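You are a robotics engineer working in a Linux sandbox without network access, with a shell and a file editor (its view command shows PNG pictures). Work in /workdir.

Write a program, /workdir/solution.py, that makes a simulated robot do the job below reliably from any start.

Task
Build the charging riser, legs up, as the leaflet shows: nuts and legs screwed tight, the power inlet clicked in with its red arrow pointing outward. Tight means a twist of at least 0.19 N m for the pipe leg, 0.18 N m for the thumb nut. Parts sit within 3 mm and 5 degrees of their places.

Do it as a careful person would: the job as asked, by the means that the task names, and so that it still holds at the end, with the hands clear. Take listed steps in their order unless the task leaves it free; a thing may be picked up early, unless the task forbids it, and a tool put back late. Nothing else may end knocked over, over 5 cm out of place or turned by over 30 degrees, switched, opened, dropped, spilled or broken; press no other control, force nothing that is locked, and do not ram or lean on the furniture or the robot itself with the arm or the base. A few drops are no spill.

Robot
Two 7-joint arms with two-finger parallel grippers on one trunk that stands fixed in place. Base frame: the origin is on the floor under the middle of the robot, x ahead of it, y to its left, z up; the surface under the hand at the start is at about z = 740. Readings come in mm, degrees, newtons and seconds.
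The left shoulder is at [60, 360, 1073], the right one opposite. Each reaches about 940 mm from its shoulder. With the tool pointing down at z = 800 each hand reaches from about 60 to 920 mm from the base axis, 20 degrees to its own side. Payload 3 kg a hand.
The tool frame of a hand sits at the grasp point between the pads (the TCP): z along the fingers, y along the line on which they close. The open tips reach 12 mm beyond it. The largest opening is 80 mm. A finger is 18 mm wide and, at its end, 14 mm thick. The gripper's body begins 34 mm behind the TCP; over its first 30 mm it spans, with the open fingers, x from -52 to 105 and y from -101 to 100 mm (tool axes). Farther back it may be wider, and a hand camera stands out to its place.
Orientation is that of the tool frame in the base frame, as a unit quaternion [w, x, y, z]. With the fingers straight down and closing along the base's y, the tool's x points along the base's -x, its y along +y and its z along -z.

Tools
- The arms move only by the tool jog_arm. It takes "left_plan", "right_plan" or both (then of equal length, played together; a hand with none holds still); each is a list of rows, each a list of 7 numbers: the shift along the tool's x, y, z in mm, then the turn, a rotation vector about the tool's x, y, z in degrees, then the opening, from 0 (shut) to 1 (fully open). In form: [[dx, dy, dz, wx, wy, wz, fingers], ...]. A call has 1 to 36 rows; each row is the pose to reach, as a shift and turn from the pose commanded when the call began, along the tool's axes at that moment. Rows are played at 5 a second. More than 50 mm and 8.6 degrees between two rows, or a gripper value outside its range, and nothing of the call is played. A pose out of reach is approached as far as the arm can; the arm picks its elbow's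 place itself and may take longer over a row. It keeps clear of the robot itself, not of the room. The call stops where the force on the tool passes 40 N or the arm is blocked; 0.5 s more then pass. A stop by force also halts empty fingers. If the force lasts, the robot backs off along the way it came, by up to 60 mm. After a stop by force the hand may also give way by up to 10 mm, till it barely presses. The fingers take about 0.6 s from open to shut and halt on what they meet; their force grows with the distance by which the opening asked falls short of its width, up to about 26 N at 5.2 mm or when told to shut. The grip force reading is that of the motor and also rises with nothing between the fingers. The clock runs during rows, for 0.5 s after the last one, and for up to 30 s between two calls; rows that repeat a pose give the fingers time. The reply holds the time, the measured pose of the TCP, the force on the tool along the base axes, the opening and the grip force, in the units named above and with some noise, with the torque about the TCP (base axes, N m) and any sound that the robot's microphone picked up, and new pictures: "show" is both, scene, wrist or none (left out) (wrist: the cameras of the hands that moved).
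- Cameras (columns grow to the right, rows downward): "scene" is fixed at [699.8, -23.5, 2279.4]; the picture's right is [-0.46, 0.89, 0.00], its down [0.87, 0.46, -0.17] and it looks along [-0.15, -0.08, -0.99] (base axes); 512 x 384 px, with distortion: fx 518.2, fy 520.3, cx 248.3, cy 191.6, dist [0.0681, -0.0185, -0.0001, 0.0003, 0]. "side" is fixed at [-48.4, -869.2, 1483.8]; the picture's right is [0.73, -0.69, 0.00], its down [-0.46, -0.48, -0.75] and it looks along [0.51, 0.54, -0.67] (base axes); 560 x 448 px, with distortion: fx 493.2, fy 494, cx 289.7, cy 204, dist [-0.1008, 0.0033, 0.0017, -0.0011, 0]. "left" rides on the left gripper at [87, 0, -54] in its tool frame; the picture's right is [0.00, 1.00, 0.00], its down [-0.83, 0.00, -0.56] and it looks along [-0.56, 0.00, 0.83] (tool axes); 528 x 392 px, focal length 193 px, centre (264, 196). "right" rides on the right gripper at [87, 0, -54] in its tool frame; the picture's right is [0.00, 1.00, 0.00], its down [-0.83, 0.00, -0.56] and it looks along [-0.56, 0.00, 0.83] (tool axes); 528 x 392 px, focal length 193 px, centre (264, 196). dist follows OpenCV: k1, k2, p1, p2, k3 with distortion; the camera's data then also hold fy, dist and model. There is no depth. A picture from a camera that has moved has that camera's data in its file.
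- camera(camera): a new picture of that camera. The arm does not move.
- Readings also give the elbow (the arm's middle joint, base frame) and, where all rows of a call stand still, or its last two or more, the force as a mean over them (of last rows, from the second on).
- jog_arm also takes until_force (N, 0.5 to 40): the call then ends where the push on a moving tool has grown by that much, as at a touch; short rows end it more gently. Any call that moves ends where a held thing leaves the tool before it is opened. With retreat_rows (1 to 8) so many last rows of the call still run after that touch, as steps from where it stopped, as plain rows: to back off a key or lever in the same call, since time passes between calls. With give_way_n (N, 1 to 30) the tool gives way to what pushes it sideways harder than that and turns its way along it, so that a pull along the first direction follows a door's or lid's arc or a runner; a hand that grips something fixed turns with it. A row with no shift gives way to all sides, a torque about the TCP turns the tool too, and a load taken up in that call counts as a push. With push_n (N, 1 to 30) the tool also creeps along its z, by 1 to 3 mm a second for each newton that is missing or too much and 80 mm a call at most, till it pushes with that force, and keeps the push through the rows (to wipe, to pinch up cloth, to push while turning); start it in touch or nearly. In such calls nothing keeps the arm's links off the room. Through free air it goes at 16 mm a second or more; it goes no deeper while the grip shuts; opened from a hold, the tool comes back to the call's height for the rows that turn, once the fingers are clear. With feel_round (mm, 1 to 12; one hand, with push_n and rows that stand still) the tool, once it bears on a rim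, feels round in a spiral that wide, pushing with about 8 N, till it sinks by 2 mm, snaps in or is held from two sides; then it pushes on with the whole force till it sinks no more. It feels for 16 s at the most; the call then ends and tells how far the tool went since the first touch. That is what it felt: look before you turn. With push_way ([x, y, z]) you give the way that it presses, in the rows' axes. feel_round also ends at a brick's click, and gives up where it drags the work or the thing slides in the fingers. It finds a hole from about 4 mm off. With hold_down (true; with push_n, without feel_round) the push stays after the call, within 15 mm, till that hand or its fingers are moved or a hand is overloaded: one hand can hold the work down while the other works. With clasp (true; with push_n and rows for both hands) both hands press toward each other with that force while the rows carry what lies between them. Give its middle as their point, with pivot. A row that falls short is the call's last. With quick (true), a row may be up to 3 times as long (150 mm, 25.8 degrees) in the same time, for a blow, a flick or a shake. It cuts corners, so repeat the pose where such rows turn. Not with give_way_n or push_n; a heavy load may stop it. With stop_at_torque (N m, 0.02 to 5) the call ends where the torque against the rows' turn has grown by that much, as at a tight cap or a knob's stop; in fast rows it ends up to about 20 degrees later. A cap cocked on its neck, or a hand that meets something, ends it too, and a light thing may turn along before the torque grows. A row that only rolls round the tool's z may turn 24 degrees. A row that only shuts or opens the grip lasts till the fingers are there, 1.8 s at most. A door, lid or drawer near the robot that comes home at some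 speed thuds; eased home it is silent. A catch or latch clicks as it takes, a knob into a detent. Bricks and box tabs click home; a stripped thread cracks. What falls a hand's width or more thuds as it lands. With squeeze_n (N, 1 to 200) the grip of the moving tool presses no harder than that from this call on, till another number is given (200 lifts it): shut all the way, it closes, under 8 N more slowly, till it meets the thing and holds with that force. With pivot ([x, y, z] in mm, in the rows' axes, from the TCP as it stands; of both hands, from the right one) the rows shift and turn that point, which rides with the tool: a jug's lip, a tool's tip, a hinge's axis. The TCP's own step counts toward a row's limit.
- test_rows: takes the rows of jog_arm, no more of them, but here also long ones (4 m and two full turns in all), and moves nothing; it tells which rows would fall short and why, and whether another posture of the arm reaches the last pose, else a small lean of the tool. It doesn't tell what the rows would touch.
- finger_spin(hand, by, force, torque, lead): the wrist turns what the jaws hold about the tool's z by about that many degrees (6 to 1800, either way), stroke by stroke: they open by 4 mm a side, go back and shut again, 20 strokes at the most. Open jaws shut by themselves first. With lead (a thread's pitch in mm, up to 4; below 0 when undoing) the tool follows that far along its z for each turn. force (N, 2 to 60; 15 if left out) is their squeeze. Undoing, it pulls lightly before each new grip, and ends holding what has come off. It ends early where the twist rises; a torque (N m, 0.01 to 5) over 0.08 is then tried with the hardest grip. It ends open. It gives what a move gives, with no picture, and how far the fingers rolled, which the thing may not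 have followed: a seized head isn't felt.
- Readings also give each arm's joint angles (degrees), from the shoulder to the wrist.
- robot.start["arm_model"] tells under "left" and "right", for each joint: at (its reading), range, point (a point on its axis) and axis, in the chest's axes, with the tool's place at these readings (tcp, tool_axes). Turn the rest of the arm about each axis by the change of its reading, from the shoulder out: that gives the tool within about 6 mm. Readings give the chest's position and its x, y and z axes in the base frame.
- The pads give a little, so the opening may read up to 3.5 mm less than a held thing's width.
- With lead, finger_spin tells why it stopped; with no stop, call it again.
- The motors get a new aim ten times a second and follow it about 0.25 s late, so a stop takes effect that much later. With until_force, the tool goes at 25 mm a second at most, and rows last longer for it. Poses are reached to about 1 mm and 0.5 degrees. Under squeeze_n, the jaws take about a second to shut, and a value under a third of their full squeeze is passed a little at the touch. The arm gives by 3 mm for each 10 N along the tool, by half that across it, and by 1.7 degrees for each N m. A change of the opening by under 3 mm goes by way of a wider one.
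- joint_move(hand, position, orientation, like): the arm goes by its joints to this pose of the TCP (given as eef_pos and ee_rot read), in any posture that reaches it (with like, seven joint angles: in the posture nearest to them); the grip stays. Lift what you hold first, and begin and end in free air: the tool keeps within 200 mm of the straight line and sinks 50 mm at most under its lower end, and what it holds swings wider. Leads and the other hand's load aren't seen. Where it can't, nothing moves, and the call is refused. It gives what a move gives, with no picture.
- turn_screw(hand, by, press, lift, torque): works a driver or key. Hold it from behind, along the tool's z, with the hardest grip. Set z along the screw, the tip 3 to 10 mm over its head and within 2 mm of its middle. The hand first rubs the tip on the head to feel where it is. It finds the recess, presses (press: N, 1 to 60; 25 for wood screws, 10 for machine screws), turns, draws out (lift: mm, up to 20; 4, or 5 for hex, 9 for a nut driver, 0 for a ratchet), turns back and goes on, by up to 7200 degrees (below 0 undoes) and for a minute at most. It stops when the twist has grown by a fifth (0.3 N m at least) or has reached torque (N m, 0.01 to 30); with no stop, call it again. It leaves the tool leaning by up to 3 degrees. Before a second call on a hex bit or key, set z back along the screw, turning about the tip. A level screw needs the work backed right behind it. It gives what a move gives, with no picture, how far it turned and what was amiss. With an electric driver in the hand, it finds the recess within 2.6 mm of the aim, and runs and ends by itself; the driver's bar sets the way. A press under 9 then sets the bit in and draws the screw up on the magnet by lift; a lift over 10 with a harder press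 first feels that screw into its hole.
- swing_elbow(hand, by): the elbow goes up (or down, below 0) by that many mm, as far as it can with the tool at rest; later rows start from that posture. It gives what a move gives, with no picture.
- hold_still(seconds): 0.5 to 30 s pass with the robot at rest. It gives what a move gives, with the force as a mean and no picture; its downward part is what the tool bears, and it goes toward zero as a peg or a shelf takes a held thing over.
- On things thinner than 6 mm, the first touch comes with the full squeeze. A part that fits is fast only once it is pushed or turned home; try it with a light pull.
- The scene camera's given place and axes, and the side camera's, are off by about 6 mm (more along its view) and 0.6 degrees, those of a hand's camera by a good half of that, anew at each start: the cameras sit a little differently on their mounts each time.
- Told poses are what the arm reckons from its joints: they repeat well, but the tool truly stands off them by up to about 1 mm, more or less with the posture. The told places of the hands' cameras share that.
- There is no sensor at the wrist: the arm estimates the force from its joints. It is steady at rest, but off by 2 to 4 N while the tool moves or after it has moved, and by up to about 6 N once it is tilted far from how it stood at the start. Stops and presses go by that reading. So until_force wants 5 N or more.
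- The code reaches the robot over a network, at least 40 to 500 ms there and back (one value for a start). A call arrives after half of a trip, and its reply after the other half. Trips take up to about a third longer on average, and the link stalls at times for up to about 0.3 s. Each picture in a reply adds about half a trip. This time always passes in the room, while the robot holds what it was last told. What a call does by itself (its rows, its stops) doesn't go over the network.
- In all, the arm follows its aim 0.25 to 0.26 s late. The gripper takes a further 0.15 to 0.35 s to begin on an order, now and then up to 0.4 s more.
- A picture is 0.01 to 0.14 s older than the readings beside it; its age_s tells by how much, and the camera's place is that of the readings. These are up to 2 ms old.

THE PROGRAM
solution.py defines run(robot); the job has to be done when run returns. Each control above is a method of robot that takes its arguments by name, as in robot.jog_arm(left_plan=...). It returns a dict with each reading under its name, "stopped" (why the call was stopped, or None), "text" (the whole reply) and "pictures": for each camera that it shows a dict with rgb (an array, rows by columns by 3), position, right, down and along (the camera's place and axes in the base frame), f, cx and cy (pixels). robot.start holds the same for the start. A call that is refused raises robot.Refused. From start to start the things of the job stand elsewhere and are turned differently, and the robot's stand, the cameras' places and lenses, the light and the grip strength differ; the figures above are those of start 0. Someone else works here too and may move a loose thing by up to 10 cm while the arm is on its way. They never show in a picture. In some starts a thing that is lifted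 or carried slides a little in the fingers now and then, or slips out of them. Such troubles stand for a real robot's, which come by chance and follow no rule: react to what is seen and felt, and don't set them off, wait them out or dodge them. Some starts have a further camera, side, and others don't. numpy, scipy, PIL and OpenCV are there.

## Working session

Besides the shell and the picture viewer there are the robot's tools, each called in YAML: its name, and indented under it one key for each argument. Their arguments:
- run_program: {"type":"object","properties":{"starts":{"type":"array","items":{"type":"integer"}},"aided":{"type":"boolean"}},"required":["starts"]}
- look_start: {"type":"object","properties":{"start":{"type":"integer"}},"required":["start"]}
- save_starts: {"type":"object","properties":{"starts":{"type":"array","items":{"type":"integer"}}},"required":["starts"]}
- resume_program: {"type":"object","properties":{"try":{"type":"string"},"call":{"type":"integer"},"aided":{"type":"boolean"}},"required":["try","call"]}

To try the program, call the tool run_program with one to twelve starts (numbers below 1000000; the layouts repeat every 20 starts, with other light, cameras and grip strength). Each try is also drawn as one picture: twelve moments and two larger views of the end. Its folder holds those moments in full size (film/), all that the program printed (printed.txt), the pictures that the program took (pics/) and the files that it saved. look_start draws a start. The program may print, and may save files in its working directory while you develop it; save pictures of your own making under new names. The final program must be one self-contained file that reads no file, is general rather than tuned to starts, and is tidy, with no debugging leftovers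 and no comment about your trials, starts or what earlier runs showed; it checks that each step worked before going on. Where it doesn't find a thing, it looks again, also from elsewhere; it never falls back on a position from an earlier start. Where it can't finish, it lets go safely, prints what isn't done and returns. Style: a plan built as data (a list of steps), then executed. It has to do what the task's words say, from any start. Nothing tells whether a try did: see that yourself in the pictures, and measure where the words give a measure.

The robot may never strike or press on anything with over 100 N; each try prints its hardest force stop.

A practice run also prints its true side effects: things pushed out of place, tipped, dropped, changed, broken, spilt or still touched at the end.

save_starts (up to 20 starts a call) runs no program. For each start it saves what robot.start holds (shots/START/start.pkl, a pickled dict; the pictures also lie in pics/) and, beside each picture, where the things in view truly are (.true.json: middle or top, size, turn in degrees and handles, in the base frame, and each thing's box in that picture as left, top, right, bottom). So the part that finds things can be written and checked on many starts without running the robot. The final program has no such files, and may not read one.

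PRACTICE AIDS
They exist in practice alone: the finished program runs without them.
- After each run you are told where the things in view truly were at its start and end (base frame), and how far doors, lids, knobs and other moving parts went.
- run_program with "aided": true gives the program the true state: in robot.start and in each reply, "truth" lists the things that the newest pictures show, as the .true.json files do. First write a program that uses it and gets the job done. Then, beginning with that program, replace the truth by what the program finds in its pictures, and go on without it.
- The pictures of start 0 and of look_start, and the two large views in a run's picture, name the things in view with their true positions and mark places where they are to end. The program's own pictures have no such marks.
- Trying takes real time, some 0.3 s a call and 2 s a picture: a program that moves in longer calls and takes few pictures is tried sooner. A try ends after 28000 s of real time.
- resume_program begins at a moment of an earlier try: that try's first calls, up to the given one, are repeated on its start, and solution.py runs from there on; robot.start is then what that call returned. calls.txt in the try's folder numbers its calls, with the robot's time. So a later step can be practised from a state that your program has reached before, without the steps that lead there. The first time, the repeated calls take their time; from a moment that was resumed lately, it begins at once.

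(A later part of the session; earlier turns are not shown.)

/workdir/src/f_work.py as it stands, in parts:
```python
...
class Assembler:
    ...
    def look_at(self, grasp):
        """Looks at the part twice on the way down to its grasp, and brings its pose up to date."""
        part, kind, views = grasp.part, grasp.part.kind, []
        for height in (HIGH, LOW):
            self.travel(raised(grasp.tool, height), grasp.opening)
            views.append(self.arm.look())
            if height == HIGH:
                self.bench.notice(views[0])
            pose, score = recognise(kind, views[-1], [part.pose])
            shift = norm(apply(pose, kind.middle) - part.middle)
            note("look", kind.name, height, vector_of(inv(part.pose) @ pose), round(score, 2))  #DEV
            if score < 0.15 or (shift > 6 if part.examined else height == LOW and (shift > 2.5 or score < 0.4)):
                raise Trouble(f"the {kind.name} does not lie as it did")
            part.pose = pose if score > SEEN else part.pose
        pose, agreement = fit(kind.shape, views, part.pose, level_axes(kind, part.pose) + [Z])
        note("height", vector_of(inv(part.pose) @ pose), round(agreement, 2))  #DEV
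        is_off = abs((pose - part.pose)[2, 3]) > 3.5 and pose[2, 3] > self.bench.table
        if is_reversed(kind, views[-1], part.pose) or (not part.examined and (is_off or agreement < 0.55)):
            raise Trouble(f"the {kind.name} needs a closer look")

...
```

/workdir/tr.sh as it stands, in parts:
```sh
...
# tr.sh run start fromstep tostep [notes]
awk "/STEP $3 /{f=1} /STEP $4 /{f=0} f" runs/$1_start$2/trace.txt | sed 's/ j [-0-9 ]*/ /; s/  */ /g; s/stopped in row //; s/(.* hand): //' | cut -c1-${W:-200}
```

run_program:
  starts: [20,21,22,23,24,25,26,27,28,29,30,31]
  aided: true

```text
start 20: the program ran to its end; ended at 1356 s after 624 calls; force stops 0; side effects: none; picture: runs/024_start20/film.png
truly, at the start (base frame, mm): leg flange middle [374.0, 35.0, 750.0], turned -93.0 degrees; foot glide middle [388.0, 147.0, 754.0], turned 138.0 degrees; leg flange middle [372.0, -72.0, 750.0], turned -102.0 degrees; foot glide middle [360.0, 218.0, 754.0], turned -178.0 degrees; leg flange middle [365.0, -170.0, 750.0], turned -96.0 degrees; foot glide middle [569.0, 132.0, 754.0], turned 32.0 degrees; leg flange middle [426.0, -558.0, 750.0], turned 90.0 degrees; foot glide middle [611.0, 388.0, 754.0], turned 45.0 degrees; charging coil unit middle [332.0, -377.0, 747.0], turned 48.0 degrees; foam pad middle [735.0, -553.0, 744.0], turned -144.0 degrees; charging coil unit middle [351.0, -655.0, 747.0], turned -153.0 degrees; foam pad middle [518.0, -631.0, 744.0], turned 137.0 degrees; cover plate middle [510.0, -435.0, 754.0], turned -6.0 degrees; pipe leg middle [429.0, 278.0, 817.0], turned -96.0 degrees; pipe leg middle [506.0, 270.0, 817.0], turned -96.0 degrees; pipe leg middle [584.0, 262.0, 817.0], turned -96.0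 degrees
truly, at the end (base frame, mm): leg flange middle [374.0, 35.0, 750.0], turned -93.0 degrees; foot glide middle [388.0, 147.0, 754.0], turned 138.0 degrees; leg flange middle [372.0, -72.0, 750.0], turned -102.0 degrees; foot glide middle [360.0, 218.0, 754.0], turned -178.0 degrees; leg flange middle [365.0, -170.0, 750.0], turned -96.0 degrees; foot glide middle [569.0, 132.0, 754.0], turned 32.0 degrees; leg flange middle [426.0, -558.0, 750.0], turned 90.0 degrees; foot glide middle [611.0, 388.0, 754.0], turned 45.0 degrees; charging coil unit middle [530.0, -98.0, 754.0], turned 84.0 degrees; foam pad middle [522.0, -164.0, 766.0], turned -96.0 degrees; charging coil unit middle [524.0, -164.0, 754.0], turned -96.0 degrees; foam pad middle [529.0, -98.0, 766.0], turned 174.0 degrees; cover plate middle [526.0, -132.0, 773.0], turned -96.0 degrees; pipe leg middle [429.0, 278.0, 817.0], turned -96.0 degrees; pipe leg middle [506.0, 270.0, 817.0], turned -96.0 degrees; pipe leg middle [584.0, 262.0, 817.0], turned -96.0 degrees
coil:64 20:44 10:43 17:44 14:49 23:132

start 21: the program ran to its end; ended at 1651 s after 610 calls; force stops 1, the hardest at 40 N; side effects: none; picture: runs/024_start21/film.png
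truly, at the start (base frame, mm): leg flange middle [391.0, 197.0, 750.0], turned 179.0 degrees; foot glide middle [718.0, 248.0, 754.0], turned -63.0 degrees; leg flange middle [369.0, -12.0, 750.0], turned -100.0 degrees; foot glide middle [502.0, 410.0, 754.0], turned 71.0 degrees; leg flange middle [341.0, -121.0, 750.0], turned 20.0 degrees; foot glide middle [365.0, 311.0, 754.0], turned 150.0 degrees; leg flange middle [342.0, -223.0, 750.0], turned -92.0 degrees; foot glide middle [433.0, 421.0, 754.0], turned -69.0 degrees; charging coil unit middle [424.0, -576.0, 747.0], turned -38.0 degrees; foam pad middle [714.0, -513.0, 744.0], turned 127.0 degrees; charging coil unit middle [339.0, -363.0, 747.0], turned 32.0 degrees; foam pad middle [534.0, -468.0, 744.0], turned -32.0 degrees; cover plate middle [510.0, -385.0, 754.0], turned -6.0 degrees; pipe leg middle [429.0, 328.0, 817.0], turned -96.0 degrees; pipe leg middle [506.0, 319.0, 817.0], turned -96.0 degrees; pipe leg middle [584.0, 311.0, 817.0], turned -96.0 degrees
truly, at the end (base frame, mm): leg flange middle [391.0, 197.0, 750.0], turned 179.0 degrees; foot glide middle [718.0, 248.0, 754.0], turned -63.0 degrees; leg flange middle [369.0, -12.0, 750.0], turned -100.0 degrees; foot glide middle [502.0, 410.0, 754.0], turned 71.0 degrees; leg flange middle [341.0, -121.0, 750.0], turned 20.0 degrees; foot glide middle [365.0, 311.0, 754.0], turned 150.0 degrees; leg flange middle [342.0, -223.0, 750.0], turned -92.0 degrees; foot glide middle [433.0, 421.0, 754.0], turned -69.0 degrees; foam pad middle [530.0, -48.0, 766.0], turned 174.0 degrees; charging coil unit middle [530.0, -49.0, 754.0], turned 84.0 degrees; foam pad middle [523.0, -114.0, 766.0], turned -6.0 degrees; cover plate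 middle [527.0, -82.0, 773.0], turned 84.0 degrees; pipe leg middle [429.0, 328.0, 817.0], turned -96.0 degrees; pipe leg middle [506.0, 319.0, 817.0], turned -96.0 degrees; pipe leg middle [584.0, 311.0, 817.0], turned -96.0 degrees; pipe leg middle [661.0, 303.0, 817.0], turned -96.0 degrees
coil:46 17:46 (the cover plate slipped out of the fingers) 10:12 19:49 23:266

start 22: the program ran to its end; ended at 1022 s after 540 calls; force stops 0; side effects: none; picture: runs/024_start22/film.png
truly, at the start (base frame, mm): leg flange middle [388.0, 227.0, 750.0], turned -100.0 degrees; foot glide middle [407.0, 305.0, 754.0], turned -30.0 degrees; leg flange middle [362.0, 108.0, 750.0], turned -95.0 degrees; foot glide middle [609.0, 498.0, 754.0], turned -24.0 degrees; leg flange middle [346.0, -60.0, 750.0], turned -105.0 degrees; foot glide middle [817.0, 395.0, 754.0], turned 36.0 degrees; leg flange middle [394.0, -391.0, 750.0], turned 173.0 degrees; foot glide middle [566.0, 283.0, 754.0], turned -151.0 degrees; charging coil unit middle [515.0, -525.0, 747.0], turned 0.0 degrees; foam pad middle [699.0, -362.0, 744.0], turned 74.0 degrees; charging coil unit middle [343.0, -255.0, 747.0], turned 1.0 degrees; foam pad middle [573.0, -404.0, 744.0], turned -135.0 degrees; cover plate middle [510.0, -285.0, 754.0], turned -6.0 degrees; pipe leg middle [429.0, 428.0, 817.0], turned -96.0 degrees; pipe leg middle [506.0, 419.0, 817.0], turned -96.0 degrees; pipe leg middle [584.0, 411.0, 817.0], turned -96.0 degrees
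truly, at the end (base frame, mm): leg flange middle [388.0, 227.0, 750.0], turned -100.0 degrees; foot glide middle [407.0, 305.0, 754.0], turned -30.0 degrees; leg flange middle [362.0, 108.0, 750.0], turned -95.0 degrees; foot glide middle [609.0, 498.0, 754.0], turned -24.0 degrees; leg flange middle [346.0, -60.0, 750.0], turned -105.0 degrees; foot glide middle [817.0, 395.0, 754.0], turned 36.0 degrees; leg flange middle [394.0, -391.0, 750.0], turned 173.0 degrees; foot glide middle [566.0, 283.0, 754.0], turned -151.0 degrees; charging coil unit middle [524.0, -14.0, 754.0], turned 84.0 degrees; foam pad middle [530.0, 52.0, 766.0], turned 84.0 degrees; charging coil unit middle [530.0, 51.0, 754.0], turned -6.0 degrees; foam pad middle [523.0, -14.0, 766.0], turned -96.0 degrees; cover plate middle [508.0, -285.0, 754.0], turned 174.0 degrees; pipe leg middle [429.0, 428.0, 817.0], turned -96.0 degrees; pipe leg middle [506.0, 419.0, 817.0], turned -96.0 degrees; pipe leg middle [584.0, 411.0, 817.0], turned -96.0 degrees
coil:44 15:44 17:67 19:55 24:54 4:44

start 23: the program ran to its end; ended at 1063 s after 579 calls; force stops 1, the hardest at 40 N; side effects: none; picture: runs/024_start23/film.png
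truly, at the start (base frame, mm): leg flange middle [381.0, 84.0, 750.0], turned -89.0 degrees; foot glide middle [657.0, 376.0, 754.0], turned -132.0 degrees; leg flange middle [376.0, -11.0, 750.0], turned -96.0 degrees; foot glide middle [780.0, 232.0, 754.0], turned -124.0 degrees; leg flange middle [333.0, -136.0, 750.0], turned -120.0 degrees; foot glide middle [435.0, 201.0, 754.0], turned -138.0 degrees; leg flange middle [348.0, -253.0, 750.0], turned -1.0 degrees; foot glide middle [410.0, 407.0, 754.0], turned 106.0 degrees; charging coil unit middle [410.0, -533.0, 747.0], turned -86.0 degrees; foam pad middle [708.0, -385.0, 744.0], turned -177.0 degrees; charging coil unit middle [314.0, -408.0, 747.0], turned 80.0 degrees; foam pad middle [556.0, -495.0, 744.0], turned 89.0 degrees; cover plate middle [510.0, -385.0, 754.0], turned -6.0 degrees; pipe leg middle [428.0, 328.0, 817.0], turned -96.0 degrees; pipe leg middle [506.0, 320.0, 817.0], turned -96.0 degrees; pipe leg middle [584.0, 312.0, 817.0], turned -96.0 degrees
truly, at the end (base frame, mm): leg flange middle [381.0, 84.0, 750.0], turned -89.0 degrees; foot glide middle [657.0, 376.0, 754.0], turned -132.0 degrees; leg flange middle [376.0, -11.0, 750.0], turned -96.0 degrees; foot glide middle [780.0, 232.0, 754.0], turned -124.0 degrees; leg flange middle [333.0, -136.0, 750.0], turned -120.0 degrees; foot glide middle [435.0, 201.0, 754.0], turned -138.0 degrees; leg flange middle [348.0, -253.0, 750.0], turned -1.0 degrees; foot glide middle [410.0, 407.0, 754.0], turned 106.0 degrees; charging coil unit middle [523.0, -114.0, 754.0], turned -6.0 degrees; foam pad middle [530.0, -48.0, 766.0], turned 84.0 degrees; charging coil unit middle [530.0, -49.0, 754.0], turned 84.0 degrees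; foam pad middle [522.0, -115.0, 766.0], turned 84.0 degrees; cover plate middle [510.0, -383.0, 754.0], turned 174.0 degrees; pipe leg middle [428.0, 328.0, 817.0], turned -96.0 degrees; pipe leg middle [506.0, 320.0, 817.0], turned -96.0 degrees; pipe leg middle [584.0, 312.0, 817.0], turned -96.0 degrees
coil:59 20:44 18:51 21:47 15:51 12:52

start 24: the program ran to its end; ended at 942 s after 499 calls; force stops 1, the hardest at 40 N; side effects: none; picture: runs/024_start24/film.png
truly, at the start (base frame, mm): leg flange middle [423.0, 135.0, 750.0], turned -96.0 degrees; foot glide middle [401.0, 208.0, 754.0], turned -77.0 degrees; leg flange middle [420.0, 40.0, 750.0], turned -88.0 degrees; foot glide middle [864.0, 289.0, 754.0], turned -58.0 degrees; leg flange middle [396.0, -81.0, 750.0], turned -163.0 degrees; foot glide middle [591.0, 262.0, 754.0], turned -16.0 degrees; leg flange middle [387.0, -228.0, 750.0], turned -39.0 degrees; foot glide middle [504.0, 430.0, 754.0], turned 110.0 degrees; charging coil unit middle [384.0, -355.0, 747.0], turned -149.0 degrees; foam pad middle [451.0, -443.0, 744.0], turned -14.0 degrees; charging coil unit middle [550.0, -444.0, 747.0], turned 87.0 degrees; foam pad middle [732.0, -391.0, 744.0], turned -131.0 degrees; cover plate middle [560.0, -335.0, 754.0], turned -6.0 degrees; pipe leg middle [479.0, 378.0, 817.0], turned -96.0 degrees; pipe leg middle [556.0, 369.0, 817.0], turned -96.0 degrees; pipe leg middle [634.0, 361.0, 817.0], turned -96.0 degrees
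truly, at the end (base frame, mm): leg flange middle [423.0, 135.0, 750.0], turned -96.0 degrees; foot glide middle [401.0, 208.0, 754.0], turned -77.0 degrees; leg flange middle [420.0, 40.0, 750.0], turned -88.0 degrees; foot glide middle [864.0, 289.0, 754.0], turned -58.0 degrees; leg flange middle [396.0, -81.0, 750.0], turned -163.0 degrees; foot glide middle [591.0, 262.0, 754.0], turned -16.0 degrees; leg flange middle [387.0, -228.0, 750.0], turned -39.0 degrees; foot glide middle [504.0, 430.0, 754.0], turned 110.0 degrees; charging coil unit middle [580.0, 2.0, 754.0], turned -96.0 degrees; foam pad middle [580.0, 2.0, 766.0], turned -6.0 degrees; foam pad middle [573.0, -64.0, 766.0], turned -96.0 degrees; cover plate middle [561.0, -334.0, 754.0], turned -6.0 degrees; pipe leg middle [479.0, 378.0, 817.0], turned -96.0 degrees; pipe leg middle [556.0, 369.0, 817.0], turned -96.0 degrees; pipe leg middle [634.0, 361.0, 817.0], turned -96.0 degrees; pipe leg middle [711.0, 353.0, 817.0], turned -96.0 degrees
coil:57 17:44 23:53 16:46 8:44 20:44

start 25: the program ran to its end; ended at 815 s after 397 calls; force stops 1, the hardest at 40 N; side effects: none; picture: runs/024_start25/film.png
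truly, at the start (base frame, mm): leg flange middle [431.0, 155.0, 750.0], turned -100.0 degrees; foot glide middle [551.0, 231.0, 754.0], turned -82.0 degrees; leg flange middle [412.0, 53.0, 750.0], turned -97.0 degrees; foot glide middle [412.0, 331.0, 754.0], turned -151.0 degrees; leg flange middle [399.0, -52.0, 750.0], turned 166.0 degrees; foot glide middle [633.0, 506.0, 754.0], turned -93.0 degrees; leg flange middle [391.0, -230.0, 750.0], turned -97.0 degrees; foot glide middle [714.0, 453.0, 754.0], turned 38.0 degrees; charging coil unit middle [361.0, -381.0, 747.0], turned 28.0 degrees; foam pad middle [732.0, -347.0, 744.0], turned 94.0 degrees; charging coil unit middle [779.0, -439.0, 747.0], turned 46.0 degrees; foam pad middle [446.0, -393.0, 744.0], turned 150.0 degrees; cover plate middle [560.0, -335.0, 754.0], turned -6.0 degrees; pipe leg middle [478.0, 378.0, 817.0], turned -96.0 degrees; pipe leg middle [556.0, 370.0, 817.0], turned -96.0 degrees; pipe leg middle [634.0, 362.0, 817.0], turned -96.0 degrees
truly, at the end (base frame, mm): leg flange middle [431.0, 155.0, 750.0], turned -100.0 degrees; foot glide middle [551.0, 231.0, 754.0], turned -82.0 degrees; leg flange middle [412.0, 53.0, 750.0], turned -97.0 degrees; foot glide middle [412.0, 331.0, 754.0], turned -151.0 degrees; leg flange middle [399.0, -52.0, 750.0], turned 166.0 degrees; foot glide middle [633.0, 506.0, 754.0], turned -93.0 degrees; leg flange middle [391.0, -230.0, 750.0], turned -97.0 degrees; foot glide middle [714.0, 453.0, 754.0], turned 38.0 degrees; charging coil unit middle [580.0, 2.0, 754.0], turned 84.0 degrees; foam pad middle [580.0, 2.0, 766.0], turned 84.0 degrees; charging coil unit middle [574.0, -64.0, 754.0], turned 84.0 degrees; foam pad middle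 [573.0, -64.0, 766.0], turned 174.0 degrees; cover plate middle [577.0, -31.0, 773.0], turned 85.0 degrees; pipe leg middle [478.0, 378.0, 817.0], turned -96.0 degrees; pipe leg middle [556.0, 370.0, 817.0], turned -96.0 degrees; pipe leg middle [634.0, 362.0, 817.0], turned -96.0 degrees
coil:74 23:87 15:3 18:3 9:3 20:3

start 26: the program ran to its end; ended at 1084 s after 519 calls; force stops 0; side effects: none; picture: runs/024_start26/film.png
truly, at the start (base frame, mm): leg flange middle [377.0, 154.0, 750.0], turned -108.0 degrees; foot glide middle [421.0, 248.0, 754.0], turned 177.0 degrees; leg flange middle [374.0, 50.0, 750.0], turned -94.0 degrees; foot glide middle [641.0, 235.0, 754.0], turned -30.0 degrees; leg flange middle [357.0, -66.0, 750.0], turned -101.0 degrees; foot glide middle [361.0, 276.0, 754.0], turned -9.0 degrees; leg flange middle [323.0, -188.0, 750.0], turned 110.0 degrees; foot glide middle [484.0, 250.0, 754.0], turned 105.0 degrees; charging coil unit middle [349.0, -286.0, 747.0], turned 153.0 degrees; foam pad middle [396.0, -531.0, 744.0], turned -152.0 degrees; charging coil unit middle [326.0, -393.0, 747.0], turned -87.0 degrees; foam pad middle [637.0, -485.0, 744.0], turned 78.0 degrees; cover plate middle [510.0, -335.0, 754.0], turned -6.0 degrees; pipe leg middle [429.0, 378.0, 817.0], turned -96.0 degrees; pipe leg middle [506.0, 369.0, 817.0], turned -96.0 degrees; pipe leg middle [584.0, 361.0, 817.0], turned -96.0 degrees
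truly, at the end (base frame, mm): leg flange middle [377.0, 154.0, 750.0], turned -108.0 degrees; foot glide middle [421.0, 248.0, 754.0], turned 177.0 degrees; leg flange middle [374.0, 50.0, 750.0], turned -94.0 degrees; foot glide middle [641.0, 235.0, 754.0], turned -30.0 degrees; leg flange middle [357.0, -66.0, 750.0], turned -101.0 degrees; foot glide middle [361.0, 276.0, 754.0], turned -9.0 degrees; leg flange middle [323.0, -188.0, 750.0], turned 110.0 degrees; foot glide middle [484.0, 250.0, 754.0], turned 105.0 degrees; charging coil unit middle [523.0, -64.0, 754.0], turned 174.0 degrees; foam pad middle [523.0, -64.0, 766.0], turned -96.0 degrees; charging coil unit middle [530.0, 2.0, 754.0], turned -6.0 degrees; foam pad middle [530.0, 2.0, 766.0], turned 174.0 degrees; cover plate middle [509.0, -337.0, 754.0], turned 174.0 degrees; pipe leg middle [429.0, 378.0, 817.0], turned -96.0 degrees; pipe leg middle [506.0, 369.0, 817.0], turned -96.0 degrees; pipe leg middle [584.0, 361.0, 817.0], turned -96.0 degrees
coil:42 17:53 16:47 20:47 7:44 22:53

start 27: the program ran to its end; ended at 1305 s after 610 calls; force stops 0; side effects: none; picture: runs/024_start27/film.png
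truly, at the start (base frame, mm): leg flange middle [378.0, 161.0, 750.0], turned 0.0 degrees; foot glide middle [646.0, 121.0, 754.0], turned 157.0 degrees; leg flange middle [363.0, -28.0, 750.0], turned -102.0 degrees; foot glide middle [534.0, 364.0, 754.0], turned 139.0 degrees; leg flange middle [332.0, -161.0, 750.0], turned 25.0 degrees; foot glide middle [579.0, 203.0, 759.0], turned -98.0 degrees; leg flange middle [317.0, -296.0, 750.0], turned -164.0 degrees; foot glide middle [831.0, 207.0, 754.0], turned -157.0 degrees; charging coil unit middle [354.0, -412.0, 747.0], turned -117.0 degrees; foam pad middle [726.0, -486.0, 744.0], turned 18.0 degrees; charging coil unit middle [359.0, -646.0, 747.0], turned -110.0 degrees; foam pad middle [491.0, -601.0, 744.0], turned 152.0 degrees; cover plate middle [510.0, -435.0, 754.0], turned -6.0 degrees; pipe leg middle [429.0, 278.0, 817.0], turned -96.0 degrees; pipe leg middle [506.0, 270.0, 817.0], turned -96.0 degrees; pipe leg middle [584.0, 262.0, 817.0], turned -96.0 degrees
truly, at the end (base frame, mm): leg flange middle [378.0, 161.0, 750.0], turned 0.0 degrees; foot glide middle [646.0, 121.0, 754.0], turned 157.0 degrees; leg flange middle [363.0, -28.0, 750.0], turned -102.0 degrees; foot glide middle [534.0, 364.0, 754.0], turned 139.0 degrees; leg flange middle [332.0, -161.0, 750.0], turned 25.0 degrees; foot glide middle [579.0, 203.0, 759.0], turned -98.0 degrees; leg flange middle [317.0, -296.0, 750.0], turned -164.0 degrees; foot glide middle [831.0, 207.0, 754.0], turned -157.0 degrees; charging coil unit middle [530.0, -98.0, 754.0], turned -96.0 degrees; foam pad middle [524.0, -164.0, 766.0], turned 84.0 degrees; charging coil unit middle [524.0, -164.0, 754.0], turned -6.0 degrees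; foam pad middle [530.0, -98.0, 766.0], turned -96.0 degrees; cover plate middle [527.0, -131.0, 773.0], turned 84.0 degrees; pipe leg middle [429.0, 278.0, 817.0], turned -96.0 degrees; pipe leg middle [506.0, 270.0, 817.0], turned -96.0 degrees; pipe leg middle [584.0, 262.0, 817.0], turned -96.0 degrees
coil:45 7:43 18:47 16:51 19:113 23:97

start 28: the program ran to its end; ended at 1203 s after 511 calls; force stops 1, the hardest at 40 N; side effects: none; picture: runs/024_start28/film.png
truly, at the start (base frame, mm): leg flange middle [432.0, 223.0, 750.0], turned -91.0 degrees; foot glide middle [560.0, 289.0, 754.0], turned -164.0 degrees; leg flange middle [417.0, 74.0, 750.0], turned -86.0 degrees; foot glide middle [395.0, 303.0, 754.0], turned 31.0 degrees; leg flange middle [414.0, -20.0, 750.0], turned -96.0 degrees; foot glide middle [479.0, 295.0, 754.0], turned -116.0 degrees; leg flange middle [399.0, -147.0, 750.0], turned -94.0 degrees; foot glide middle [589.0, 556.0, 754.0], turned -50.0 degrees; charging coil unit middle [557.0, -378.0, 747.0], turned -157.0 degrees; foam pad middle [410.0, -464.0, 744.0], turned 92.0 degrees; charging coil unit middle [374.0, -250.0, 747.0], turned 44.0 degrees; foam pad middle [463.0, -376.0, 744.0], turned -114.0 degrees; cover plate middle [560.0, -285.0, 754.0], turned -6.0 degrees; pipe leg middle [478.0, 428.0, 817.0], turned -96.0 degrees; pipe leg middle [556.0, 420.0, 817.0], turned -96.0 degrees; pipe leg middle [634.0, 412.0, 817.0], turned -96.0 degrees
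truly, at the end (base frame, mm): leg flange middle [432.0, 223.0, 750.0], turned -91.0 degrees; foot glide middle [560.0, 289.0, 754.0], turned -164.0 degrees; leg flange middle [417.0, 74.0, 750.0], turned -86.0 degrees; foot glide middle [395.0, 303.0, 754.0], turned 31.0 degrees; leg flange middle [414.0, -20.0, 750.0], turned -96.0 degrees; foot glide middle [479.0, 295.0, 754.0], turned -116.0 degrees; leg flange middle [399.0, -147.0, 750.0], turned -94.0 degrees; foot glide middle [589.0, 556.0, 754.0], turned -50.0 degrees; charging coil unit middle [572.0, -14.0, 754.0], turned -96.0 degrees; foam pad middle [580.0, 52.0, 766.0], turned 174.0 degrees; charging coil unit middle [580.0, 52.0, 754.0], turned 84.0 degrees; foam pad middle [572.0, -13.0, 766.0], turned -96.0 degrees; cover plate middle [577.0, 18.0, 773.0], turned -96.0 degrees; pipe leg middle [478.0, 428.0, 817.0], turned -96.0 degrees; pipe leg middle [556.0, 420.0, 817.0], turned -96.0 degrees; pipe leg middle [634.0, 412.0, 817.0], turned -96.0 degrees
coil:46 20:44 24:170 16:3 18:3 3:3

start 29: the program ran to its end; ended at 1065 s after 453 calls; force stops 0; side effects: none; picture: runs/024_start29/film.png
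truly, at the start (base frame, mm): leg flange middle [375.0, 198.0, 750.0], turned -99.0 degrees; foot glide middle [634.0, 281.0, 754.0], turned 112.0 degrees; leg flange middle [359.0, 79.0, 750.0], turned -97.0 degrees; foot glide middle [686.0, 482.0, 754.0], turned 47.0 degrees; leg flange middle [363.0, -26.0, 750.0], turned -95.0 degrees; foot glide middle [784.0, 364.0, 754.0], turned -132.0 degrees; leg flange middle [335.0, -135.0, 750.0], turned -96.0 degrees; foot glide middle [555.0, 496.0, 754.0], turned -123.0 degrees; charging coil unit middle [335.0, -473.0, 747.0], turned 126.0 degrees; foam pad middle [581.0, -407.0, 744.0], turned 114.0 degrees; charging coil unit middle [314.0, -384.0, 747.0], turned 25.0 degrees; foam pad middle [350.0, -236.0, 744.0], turned 65.0 degrees; cover plate middle [510.0, -285.0, 754.0], turned -6.0 degrees; pipe leg middle [428.0, 428.0, 817.0], turned -96.0 degrees; pipe leg middle [506.0, 420.0, 817.0], turned -96.0 degrees; pipe leg middle [584.0, 412.0, 817.0], turned -96.0 degrees
truly, at the end (base frame, mm): leg flange middle [375.0, 198.0, 750.0], turned -99.0 degrees; foot glide middle [634.0, 281.0, 754.0], turned 112.0 degrees; leg flange middle [359.0, 79.0, 750.0], turned -97.0 degrees; foot glide middle [686.0, 482.0, 754.0], turned 47.0 degrees; leg flange middle [363.0, -26.0, 750.0], turned -95.0 degrees; foot glide middle [784.0, 364.0, 754.0], turned -132.0 degrees; leg flange middle [335.0, -135.0, 750.0], turned -96.0 degrees; foot glide middle [555.0, 496.0, 754.0], turned -123.0 degrees; charging coil unit middle [523.0, -14.0, 754.0], turned 174.0 degrees; foam pad middle [523.0, -14.0, 766.0], turned 174.0 degrees; charging coil unit middle [530.0, 52.0, 754.0], turned 174.0 degrees; foam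 pad middle [529.0, 51.0, 766.0], turned 84.0 degrees; cover plate middle [534.0, -69.0, 784.0], turned 86.0 degrees; pipe leg middle [428.0, 428.0, 817.0], turned -96.0 degrees; pipe leg middle [506.0, 420.0, 817.0], turned -96.0 degrees; pipe leg middle [584.0, 412.0, 817.0], turned -96.0 degrees
coil:58 23:STUCK a cover plate could not be fitted

start 30: the program ran to its end; ended at 930 s after 498 calls; force stops 0; side effects: none; picture: runs/024_start30/film.png
truly, at the start (base frame, mm): leg flange middle [488.0, 232.0, 750.0], turned -102.0 degrees; foot glide middle [774.0, 527.0, 754.0], turned 98.0 degrees; leg flange middle [471.0, 113.0, 750.0], turned -95.0 degrees; foot glide middle [647.0, 301.0, 754.0], turned -132.0 degrees; leg flange middle [462.0, -13.0, 750.0], turned -99.0 degrees; foot glide middle [882.0, 264.0, 754.0], turned 172.0 degrees; leg flange middle [453.0, -129.0, 750.0], turned -96.0 degrees; foot glide middle [497.0, 529.0, 754.0], turned 113.0 degrees; charging coil unit middle [622.0, -412.0, 747.0], turned -108.0 degrees; foam pad middle [446.0, -224.0, 744.0], turned -99.0 degrees; charging coil unit middle [531.0, -422.0, 747.0], turned 3.0 degrees; foam pad middle [442.0, -359.0, 744.0], turned -141.0 degrees; cover plate middle [610.0, -285.0, 754.0], turned -6.0 degrees; pipe leg middle [528.0, 428.0, 817.0], turned -96.0 degrees; pipe leg middle [606.0, 420.0, 817.0], turned -96.0 degrees; pipe leg middle [684.0, 412.0, 817.0], turned -96.0 degrees
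truly, at the end (base frame, mm): leg flange middle [488.0, 232.0, 750.0], turned -102.0 degrees; foot glide middle [774.0, 527.0, 754.0], turned 98.0 degrees; leg flange middle [471.0, 113.0, 750.0], turned -95.0 degrees; foot glide middle [647.0, 301.0, 754.0], turned -132.0 degrees; leg flange middle [462.0, -13.0, 750.0], turned -99.0 degrees; foot glide middle [882.0, 264.0, 754.0], turned 172.0 degrees; leg flange middle [453.0, -129.0, 750.0], turned -96.0 degrees; foot glide middle [497.0, 529.0, 754.0], turned 113.0 degrees; foam pad middle [624.0, -13.0, 766.0], turned -96.0 degrees; foam pad middle [631.0, 52.0, 766.0], turned -96.0 degrees; cover plate middle [609.0, -285.0, 754.0], turned 174.0 degrees; pipe leg middle [528.0, 428.0, 817.0], turned -96.0 degrees; pipe leg middle [606.0, 420.0, 817.0], turned -96.0 degrees; pipe leg middle [684.0, 412.0, 817.0], turned -96.0 degrees; pipe leg middle [761.0, 403.0, 817.0], turned -96.0 degrees; thumb nut middle [457.0, 325.0, 748.0], turned -113.0 degrees
coil:43 3:43 24:52 14:43 17:45 19:61

start 31: the program ran to its end; ended at 1173 s after 524 calls; force stops 0; side effects: none; picture: runs/024_start31/film.png
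truly, at the start (base frame, mm): leg flange middle [398.0, 105.0, 750.0], turned -112.0 degrees; foot glide middle [783.0, 151.0, 754.0], turned 58.0 degrees; leg flange middle [367.0, -67.0, 750.0], turned -95.0 degrees; foot glide middle [656.0, 131.0, 754.0], turned 170.0 degrees; leg flange middle [357.0, -175.0, 750.0], turned -95.0 degrees; foot glide middle [659.0, 359.0, 754.0], turned -96.0 degrees; leg flange middle [344.0, -281.0, 750.0], turned -110.0 degrees; foot glide middle [780.0, 247.0, 754.0], turned -7.0 degrees; charging coil unit middle [326.0, -412.0, 747.0], turned 16.0 degrees; foam pad middle [665.0, -528.0, 744.0], turned 170.0 degrees; charging coil unit middle [372.0, -535.0, 747.0], turned -99.0 degrees; foam pad middle [596.0, -668.0, 744.0], turned 37.0 degrees; cover plate middle [510.0, -435.0, 754.0], turned -6.0 degrees; pipe leg middle [429.0, 278.0, 817.0], turned -96.0 degrees; pipe leg middle [506.0, 270.0, 817.0], turned -96.0 degrees; pipe leg middle [584.0, 262.0, 817.0], turned -96.0 degrees
truly, at the end (base frame, mm): leg flange middle [398.0, 105.0, 750.0], turned -112.0 degrees; foot glide middle [783.0, 151.0, 754.0], turned 58.0 degrees; leg flange middle [367.0, -67.0, 750.0], turned -95.0 degrees; foot glide middle [656.0, 131.0, 754.0], turned 170.0 degrees; leg flange middle [357.0, -175.0, 750.0], turned -95.0 degrees; foot glide middle [659.0, 359.0, 754.0], turned -96.0 degrees; leg flange middle [344.0, -281.0, 750.0], turned -110.0 degrees; foot glide middle [780.0, 247.0, 754.0], turned -7.0 degrees; charging coil unit middle [530.0, -98.0, 754.0], turned 84.0 degrees; foam pad middle [523.0, -163.0, 766.0], turned -96.0 degrees; charging coil unit middle [523.0, -164.0, 754.0], turned -6.0 degrees;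 foam pad middle [529.0, -98.0, 766.0], turned 85.0 degrees; cover plate middle [527.0, -132.0, 773.0], turned 84.0 degrees; pipe leg middle [429.0, 278.0, 817.0], turned -96.0 degrees; pipe leg middle [506.0, 270.0, 817.0], turned -96.0 degrees; pipe leg middle [584.0, 262.0, 817.0], turned -96.0 degrees
coil:45 4:43 19:44 23:172 17:3 14:3
```

```bash
cd /workdir; for s in 29 21 28 31 20 27 25; do echo == $s; awk '/STEP 5/{f=1} f' runs/024_start$s/trace.txt | grep -E "STEP|DROP|TROUBLE|## grasp|examined|view|drag|set down" | awk '/view/{v=$3; next} /STEP 5/{if(n>9)printf "%s\n", buf; buf=""; n=0} {n++; gsub(/cover plate|## |the |\.[0-9]+/,""); gsub(/  +/," "); buf=buf v ":" substr($0,1,75) "; "} END{if(n>9)print buf}' | sed 's/TROUBLE/T/g; s/examined/ex/g; s/ score 0//g; s/hold \[[0-9]*\.*\]//g; s/\. / /g' ; done | cut -c1-3000
```

```text
== 29
:STEP 5 (0, 0, 0); :grasp right [ 509 -284 763 -0 -0 -5]  0 72 True 5; 65:DROP [526 17 821 -0 0 83]; 65:T dropped on purpose; 69:ex [538 -23 788] tilt 24; 74:ex [534 -69 784 ] tilt 24; 74:grasp right [539 -69 796 19 18 84]  0 62 True 173; 76:T fingers did not close on ; 80:ex [533 -69 784] tilt 24; 80:drag None; 80:grasp left [538 -69 794 -18 19 -92]  0 62 True 184; 82:T hand met something beside ; 86:ex [534 -69 784] tilt 24; 86:drag None; 86:grasp left [538 -69 794 -18 19 -92]  0 62 True 228; 88:T hand met something beside ; 92:ex [534 -69 784] tilt 24; 92:drag None; 92:grasp right [538 -69 794 19 17 84]  0 62 True 279; 94:T hand met something beside ; 98:ex [534 -69 784 ] tilt 24; 98:drag None; 98:grasp right [539 -74 796 32 3 80]  18 62 False 322; 100:T hand met something beside ; 104:ex [534 -69 784] tilt 24; 104:drag None; 104:grasp left [539 -65 796 -32 5 -88 ]  18 62 False 356; 106:T hand met something beside ; 110:ex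 [534 -69 784] tilt 24; 110:drag None; 110:grasp left [537 -72 791 -3 33 -95]  18 62 False 391; 112:T hand met something beside ; 116:ex [534 -69 784] tilt 24; 116:drag None; 116:grasp right [539 -65 796 5 32 87]  18 62 False 427; 118:T hand met something beside ; 122:ex [534 -69 784 ] tilt 24; 122:drag None; 122:grasp right [539 -69 797 19 17 84]  0 62 True 466; 124:T fingers did not close on ; 128:ex [534 -69 784 ] tilt 24; 128:drag None; 128:grasp left [538 -69 794 -18 19 -92]  0 62 True 503; 130:T hand met something beside ; 134:ex [534 -69 784] tilt 24; 134:drag None; 134:grasp left [539 -65 796 -32 5 -88 ]  18 62 False 545; 136:T hand met something beside ; 
== 21
96:STEP 5 (0, 0, 0); 96:grasp right [ 510 -384 764 -0 -0 -5]  0 72 True 5; 99:DROP [526 -82 820 -0 0 83]; 99:T dropped on purpose; 103:ex [ 539 -124 784] tilt 25; 108:ex [ 534 -160 784 ] tilt 24; 108:grasp right [ 539 -161 796 20 17 80]  0 62 True 173; 110:T fingers did not close on ; 114:ex [ 533 -161 784] tilt 24; 114:drag [29 70 0 ]; 114:T had to be dragged into open; 118:ex [ 543 -118 783] tilt 22; 122:ex [ 539 -148 783] tilt 22; 122:grasp left [ 544 -148 796 -16 18 -94]  0 62 True 183; 124:T fingers did not close on ; 128:ex [ 540 -148 783] tilt 22; 128:drag [19 19 0 ]; 128:T had to be dragged into open; 132:ex [ 543 -125 783] tilt 22; 136:ex [ 541 -147 782] tilt 22; 136:grasp right [ 545 -147 793 17 15 82]  0 62 True 266; 138:T hand met something beside ; 142:ex [ 541 -147 783] tilt 21; 142:drag [19 19 0 ]; 142:T had to be dragged into open; 146:ex [ 544 -124 785] tilt 26; 150:ex [ 541 -146 783] tilt 21; 150:grasp left [ 546 -142 795 -30 4 -90]  18 62 False 297; 152:T hand met something beside ; 156:ex [ 541 -145 783] tilt 22; 156:drag [19 19 0 ]; 156:T had to be dragged into open; 160:ex [ 544 -124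 785] tilt 26; 164:ex [ 541 -144 783] tilt 21; 164:grasp right [ 546 -145 795 17 15 82]  0 62 True 326; 166:T fingers did not close on ; 170:ex [ 542 -144 783] tilt 21; 170:drag [19 19 0 ]; 170:T had to be dragged into open; 174:ex [ 555 -135 775] tilt 5; 178:ex [ 554 -139 774] tilt 0; 178:grasp left [ 554 -139 785 -0 -0 -103]  0 72 True 229; 
== 28
78:STEP 5 (0, 0, 0); 78:grasp right [ 559 -284 765 -0 -0 -5 ]  0 72 True 5; 81:DROP [576 18 821 0 0 84]; 81:T dropped on purpose; 85:ex [590 -15 786] tilt 24; 90:ex [587 -46 783] tilt 23; 90:grasp right [591 -46 793 18 17 84]  0 62 True 172; 92:T hand met something beside ; 96:ex [587 -46 783] tilt 23; 96:drag [19 19 0 ]; 96:T had to be dragged into open; 100:ex [594 -21 785] tilt 27; 104:ex [591 -44 783] tilt 22; 104:grasp left [596 -44 795 -16 18 -94]  0 62 True 186; 106:T fingers did not close on ; 110:ex [591 -42 784] tilt 22; 110:drag [19 19 0 ]; 110:T had to be dragged into open; 114:ex [594 -21 785] tilt 27; 118:ex [591 -43 783] tilt 22; 118:grasp right [596 -44 795 17 16 82]  0 62 True 264; 120:T fingers did not close on ; 124:ex [600 -41 782 ] tilt 19; 124:drag [11 11 0 ]; 124:T had to be dragged into open; 128:ex [604 -41 773] tilt 0; 128:grasp left [ 604 -41 786 -0 -0 -103]  0 72 True 151; 133:STEP 6 (0, 0, 0); 133:grasp left [576 19 785 -0 -0 -95]  0 72 True 20; 137:set down [576 18 771 0 0 -5] tilt 0 lean 0; 
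== 31
84:STEP 5 (0, 0, 0); 84:grasp right [ 509 -434 765 -0 -0 -6]  0 72 True 5; 87:DROP [ 526 -131 821 -0 0 83]; 87:T dropped on purpose; 91:ex [ 536 -176 801] tilt 9; 96:ex [ 530 -206 786] tilt 27; 96:grasp right [ 536 -206 798 21 20 84]  0 62 True 176; 98:T hand met something beside ; 102:ex [ 530 -206 786 ] tilt 27; 102:drag None; 102:grasp right [ 537 -206 798 -20 22 -92]  0 62 True 203; 104:T fingers did not close on ; 108:ex [ 530 -206 785] tilt 27; 108:drag None; 108:grasp left [ 536 -202 797 -34 8 -87 ]  18 62 False 252; 110:T hand met something beside ; 114:ex [ 530 -206 785] tilt 28; 114:drag [33 81 0 ]; 114:T had to be dragged into open; 118:ex [ 544 -175 784] tilt 27; 122:ex [ 542 -187 784] tilt 26; 122:grasp right [ 547 -187 794 21 19 82]  0 62 True 329; 124:T hand met something beside ; 128:ex [ 542 -187 783] tilt 21; 128:drag [14 6 0 ]; 128:T had to be dragged into open; 132:ex [ 547 -170 775] tilt 2; 136:ex [ 547 -190 774] tilt 1; 136:grasp left [ 547 -190 785 -0 0 -89]  0 62 True 188; 141:STEP 6 (0, 0, 0); 141:grasp left [ 526 -131 784 -0 -0 -95]  0 72 True 20; 145:set down [ 526 -131 771 0 0 -5] tilt 0 lean 0; 
== 20
133:STEP 5 (0, 0, 0); 133:grasp right [ 510 -434 764 -0 -0 -5]  0 72 True 5; 135:T does not lie as it did; 139:ex [ 510 -434 755] tilt 0; 139:grasp right [ 510 -434 763 0 -0 174]  0 72 True 31; 142:DROP [ 527 -131 820 -0 0 84]; 142:T dropped on purpose; 146:ex [ 540 -172 784] tilt 29; 151:ex [ 531 -235 784 ] tilt 24; 151:grasp right [ 536 -236 794 19 17 80 ]  0 62 True 172; 153:T hand met something beside ; 157:ex [ 531 -235 784 ] tilt 24; 157:drag [24 59 0 ]; 157:T had to be dragged into open; 161:ex [ 556 -174 792] tilt 10; 165:ex [ 548 -202 781] tilt 18; 165:grasp right [ 552 -203 794 15 11 75]  0 62 True 209; 167:T fingers did not close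 on ; 171:ex [ 550 -202 774] tilt 0; 171:grasp left [ 550 -202 785 -0 -0 -103]  0 72 True 93; 176:STEP 6 (0, 0, 0); 176:grasp left [ 526 -131 784 -0 -0 -96]  0 72 True 20; 180:set down [ 526 -132 770 0 0 -6] tilt 0 lean 0; 
== 27
101:STEP 5 (0, 0, 0); 101:grasp right [ 509 -434 763 -0 -0 -5]  0 72 True 5; 104:DROP [ 517 -304 821 -0 0 84]; 104:T dropped on purpose; 109:ex [ 514 -374 765] tilt 13; 109:grasp right [ 514 -376 774 10 -10 83 ]  0 72 True 10; 111:T does not lie as it did; 115:ex [ 497 -415 748] tilt 5; 120:ex [ 492 -464 745] tilt 2; 120:grasp right [ 492 -464 757 1 -0 83]  0 72 True 148; 122:T hand met something beside ; 126:ex [ 491 -464 745] tilt 2; 126:drag [ -0 -52 0.]; 126:T had to be dragged into open; 130:ex [ 492 -516 744] tilt 1; 130:grasp right [ 492 -516 753 0 -1 83]  0 72 True 6; 135:STEP 6 (0, 0, 0); 135:grasp right [ 526 -132 784 0 -0 84]  0 72 True 20; 139:set down [ 509 -434 752 0 -0 -95] tilt 0 lean 0; 
139:STEP 5 (0, 0, 0); 139:grasp right [ 509 -434 763 -0 -0 -5]  0 72 True 5; 142:DROP [ 525 -132 819 -0 0 83]; 142:T dropped on purpose; 146:ex [ 538 -171 785] tilt 29; 151:ex [ 536 -193 783] tilt 23; 151:grasp right [ 540 -194 793 18 17 84]  0 62 True 172; 153:T hand met something beside ; 157:ex [ 536 -193 783] tilt 23; 157:drag [19 19 0 ]; 157:T had to be dragged into open; 161:ex [ 547 -175 773] tilt 1; 165:ex [ 547 -190 773] tilt 0; 165:grasp left [ 547 -190 786 -0 -0 -89]  0 72 True 57; 170:STEP 6 (0, 0, 0); 170:grasp left [ 526 -131 784 -0 -0 -95]  0 72 True 20; 174:set down [ 526 -131 770 0 0 -5] tilt 0 lean 0; 
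== 25
:STEP 5 (0, 0, 0); :grasp right [ 558 -335 763 -0 -0 -5]  0 72 True 5; 64:DROP [575 -31 821 0 0 84 ]; 64:T dropped on purpose; 68:ex [595 -67 785] tilt 28; 73:ex [ 581 -138 783 ] tilt 23; 73:grasp right [ 586 -139 795 19 16 78]  0 62 True 173; 75:T fingers did not close on ; 79:ex [ 580 -138 783 ] tilt 24; 79:drag [-33 -81 0 ]; 79:T had to be dragged into open; 83:ex [ 551 -215 774 ] tilt 0; 83:grasp left [ 551 -215 785 -0 -0 -102]  0 72 True 28; 88:STEP 6 (0, 0, 0); 88:grasp left [576 -31 784 -0 -0 -96]  0 72 True 20; 92:set down [576 -31 770 0 0 -5] tilt 0 lean 0; 
```

```bash
cd /workdir && for s in 21 23 24 25 28; do echo == $s; grep -B3 -A2 -E "passed 40|40 N|force on the tool" runs/024_start$s/trace.txt | sed 's/ j [-0-9 ]*/ /; s/  */ /g; s/stopped in row //; s/(.* hand): //' | cut -c1-190; done
```

```text
== 21
## height [ 0.18 0.12 -0.35 -0.03 -0. 0.07] 0.96
552 1453.6 r jog n=1 554.6 -146.0 818.2 y84.2 t21.1 F -1 -1 0 tw-0.15 o62.1 
553 1456.2 r jog n=10 until=8 547.6 -145.6 798.2 y84.1 t20.5 F -2 -1 7 tw-0.14 o61.4 
554 1457.5 r jog n=1 547.6 -145.2 796.8 y84.2 t21.1 F -1 -1 1 tw-0.05 o0.0 1 the force on the tool passed its limit at 40 N (the readings are from after the stop); 
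## TROUBLE the fingers did not close on the cover plate
555 1459.1 r jog n=5 547.6 -145.6 836.4 y84.1 t21.0 F -2 2 -2 tw0.01 o0.0 
== 23
486 895.1 r jog n=3 526.7 -81.7 803.5 y84.1 t0.0 F -2 1 1 tw-0.16 o53.5 
487 897.6 r jog n=9 until=8 527.5 -81.3 783.4 y84.1 t0.1 F -2 2 4 tw-0.24 o53.5 
## touch gap -0.7 rest 2 entry 16.5 [-0. 0. 0.]
488 898.8 r jog n=1 525.7 -82.3 783.5 y84.1 t0.0 F -1 -1 1 tw-0.12 o67.3 1 the force on the tool passed its limit at 40 N (the readings are from after the stop); 
489 900.3 r jog n=4 525.6 -82.0 838.9 y84.1 t0.2 F -2 0 0 tw-0.20 o67.3 
490 view 130 looks_seated
== 24
## load [ 0.68 0.06 0.88 0. 0.09 -0. ] 0.87 -1.14 0.81 
## board [ 0.11 -0.04 0.1 0. 0. -0.02] 1.0
415 789.8 r jog n=3 575.8 -31.8 803.0 y84.1 t0.0 F -2 -1 0 tw-0.07 o53.4 
416 792.3 r jog n=9 until=8 575.8 -32.5 783.1 y84.0 t0.0 F 0 0 0 tw-0.16 o53.4 9 the force on the tool passed its limit at 40 N (the readings are from after the stop); 
## touch gap -0.3 rest 2 entry 16.5 [-0. 0. 0.]
417 793.5 r jog n=1 575.7 -32.5 783.1 y84.0 t0.0 F -1 0 0 tw-0.10 o67.5 
== 25
## height [ 0.02 0.42 0.54 0. -0. 0. ] 0.88
252 521.3 r jog n=1 596.0 -141.5 819.5 y79.7 t23.3 F 0 0 0 tw0.01 o61.9 
253 524.3 r jog n=11 until=8 588.4 -139.6 799.6 y79.6 t22.6 F 0 -1 7 tw0.10 o61.6 
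254 525.8 r jog n=1 586.7 -139.5 797.7 y79.8 t23.3 F 1 1 -1 tw-0.06 o1.8 1 the force on the tool passed its limit at 40 N (the readings are from after the stop); 
## TROUBLE the fingers did not close on the cover plate
255 527.6 r jog n=5 586.8 -139.6 837.9 y79.8 t23.3 F 0 0 0 tw-0.20 o0.0 
== 28
## height [ 0.24 -0.01 -0.23 -0.01 -0. 0.03] 0.93
385 952.6 r jog n=1 605.0 -45.4 818.6 y84.1 t21.9 F -1 -2 -1 tw-0.23 o61.6 
386 955.3 r jog n=10 until=8 597.5 -44.9 798.8 y84.1 t21.4 F 0 -2 6 tw-0.23 o61.6 
387 956.6 r jog n=1 596.8 -44.3 798.1 y84.0 t21.7 F 2 -2 3 tw-0.20 o7.8 1 the force on the tool passed its limit at 40 N (the readings are from after the stop); 
## TROUBLE the fingers did not close on the cover plate
388 957.4 r jog n=1 597.8 -44.0 799.3 y84.0 t21.5 F 0 0 6 tw-0.25 o15.6 
```

```bash
cd /workdir && for d in runs/020_* runs/023_*; do awk -v d=${d#runs/} '/STEP/{st=$3" "$4" "$5} /^##/{last=$2" "$3} /limit at 40/{sub(/ j [-0-9 ]*/," "); print d, st, "| after", last, "|", $1,$5,$6,$7,$8,$9}' $d/trace.txt; done; grep -h -B6 -A1 "push_=" runs/024_start28/trace.txt | sed 's/ j [-0-9 ]*/ /; s/  */ /g; s/stopped in row //; s/(.* hand): //' | cut -c1-150 | head -18
```

```text
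020_start57 5 cover plate | after touch gap | 200 n=1 627.5 19.4 784.3 y84.2
020_start67 14 pipe leg | after touch gap | 525 n=9 until=8 593.6 22.8 882.0
020_start69 14 pipe leg | after board [-2.28 | 511 n=9 until=8 596.5 171.4 882.2
023_start52 15 pipe leg | after stroke 11 | 484 n=6 stop_=0.55 537.9 135.2 877.5
023_start54 5 cover plate | after touch gap | 221 n=1 577.1 -32.3 783.5 y83.8
023_start56 14 pipe leg | after stroke 1 | 475 n=6 stop_=0.55 592.2 121.7 878.6
## identify t23 24.4 0.86; t24 4.4 0.16; [587.41 -46.84 783.91]
## examined cover plate [587.41 -46.84 783.91] tilt 23 score 0.86
## drag [19.8 19.8 0. ]
312 658.8 r jog n=13 588.3 -46.5 932.0 y40.0 t0.3 F 0 0 1 tw-0.15 o0.0 
313 660.2 r jog n=4 588.7 -46.6 823.9 y39.9 t0.2 F 0 -1 1 tw-0.30 o0.0 
314 663.1 r jog n=14 until=8 589.3 -46.9 804.3 y39.9 t0.2 F -2 0 1 tw-0.00 o0.0 11 TOUCH; 
315 665.7 r jog n=10 push_=8 607.7 -26.8 798.4 y40.1 t0.1 F -2 -2 5 tw-0.05 o0.0 
## TROUBLE the cover plate had to be dragged into the open
--
## drag [19.8 19.8 0. ]
356 834.4 l jog n=20 398.5 589.9 1051.3 y0.1 t0.4 F 1 1 0 tw-0.03 o80.1 
357 836.1 r swi by=300 399.8 -589.8 1048.2 y-0.0 t0.2 F 2 0 1 tw-0.18 o79.6 right hand out of reach, approached as far as the arm can: row 1
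358 839.6 r jog n=14 592.1 -43.0 1049.5 y80.2 t0.3 F 0 0 0 tw-0.34 o0.0 
359 842.2 r jog n=6 592.2 -42.4 824.2 y80.0 t0.3 F 1 0 0 tw-0.11 o0.0 
360 845.0 r jog n=14 until=8 592.4 -42.0 802.9 y80.0 t0.3 F -1 0 1 tw-0.09 o0.0 11 TOUCH; 
361 847.6 r jog n=10 push_=8 611.8 -22.6 796.2 y80.0 t0.1 F -2 -4 5 tw-0.08 o0.0 
## TROUBLE the cover plate had to be dragged into the open
--
```

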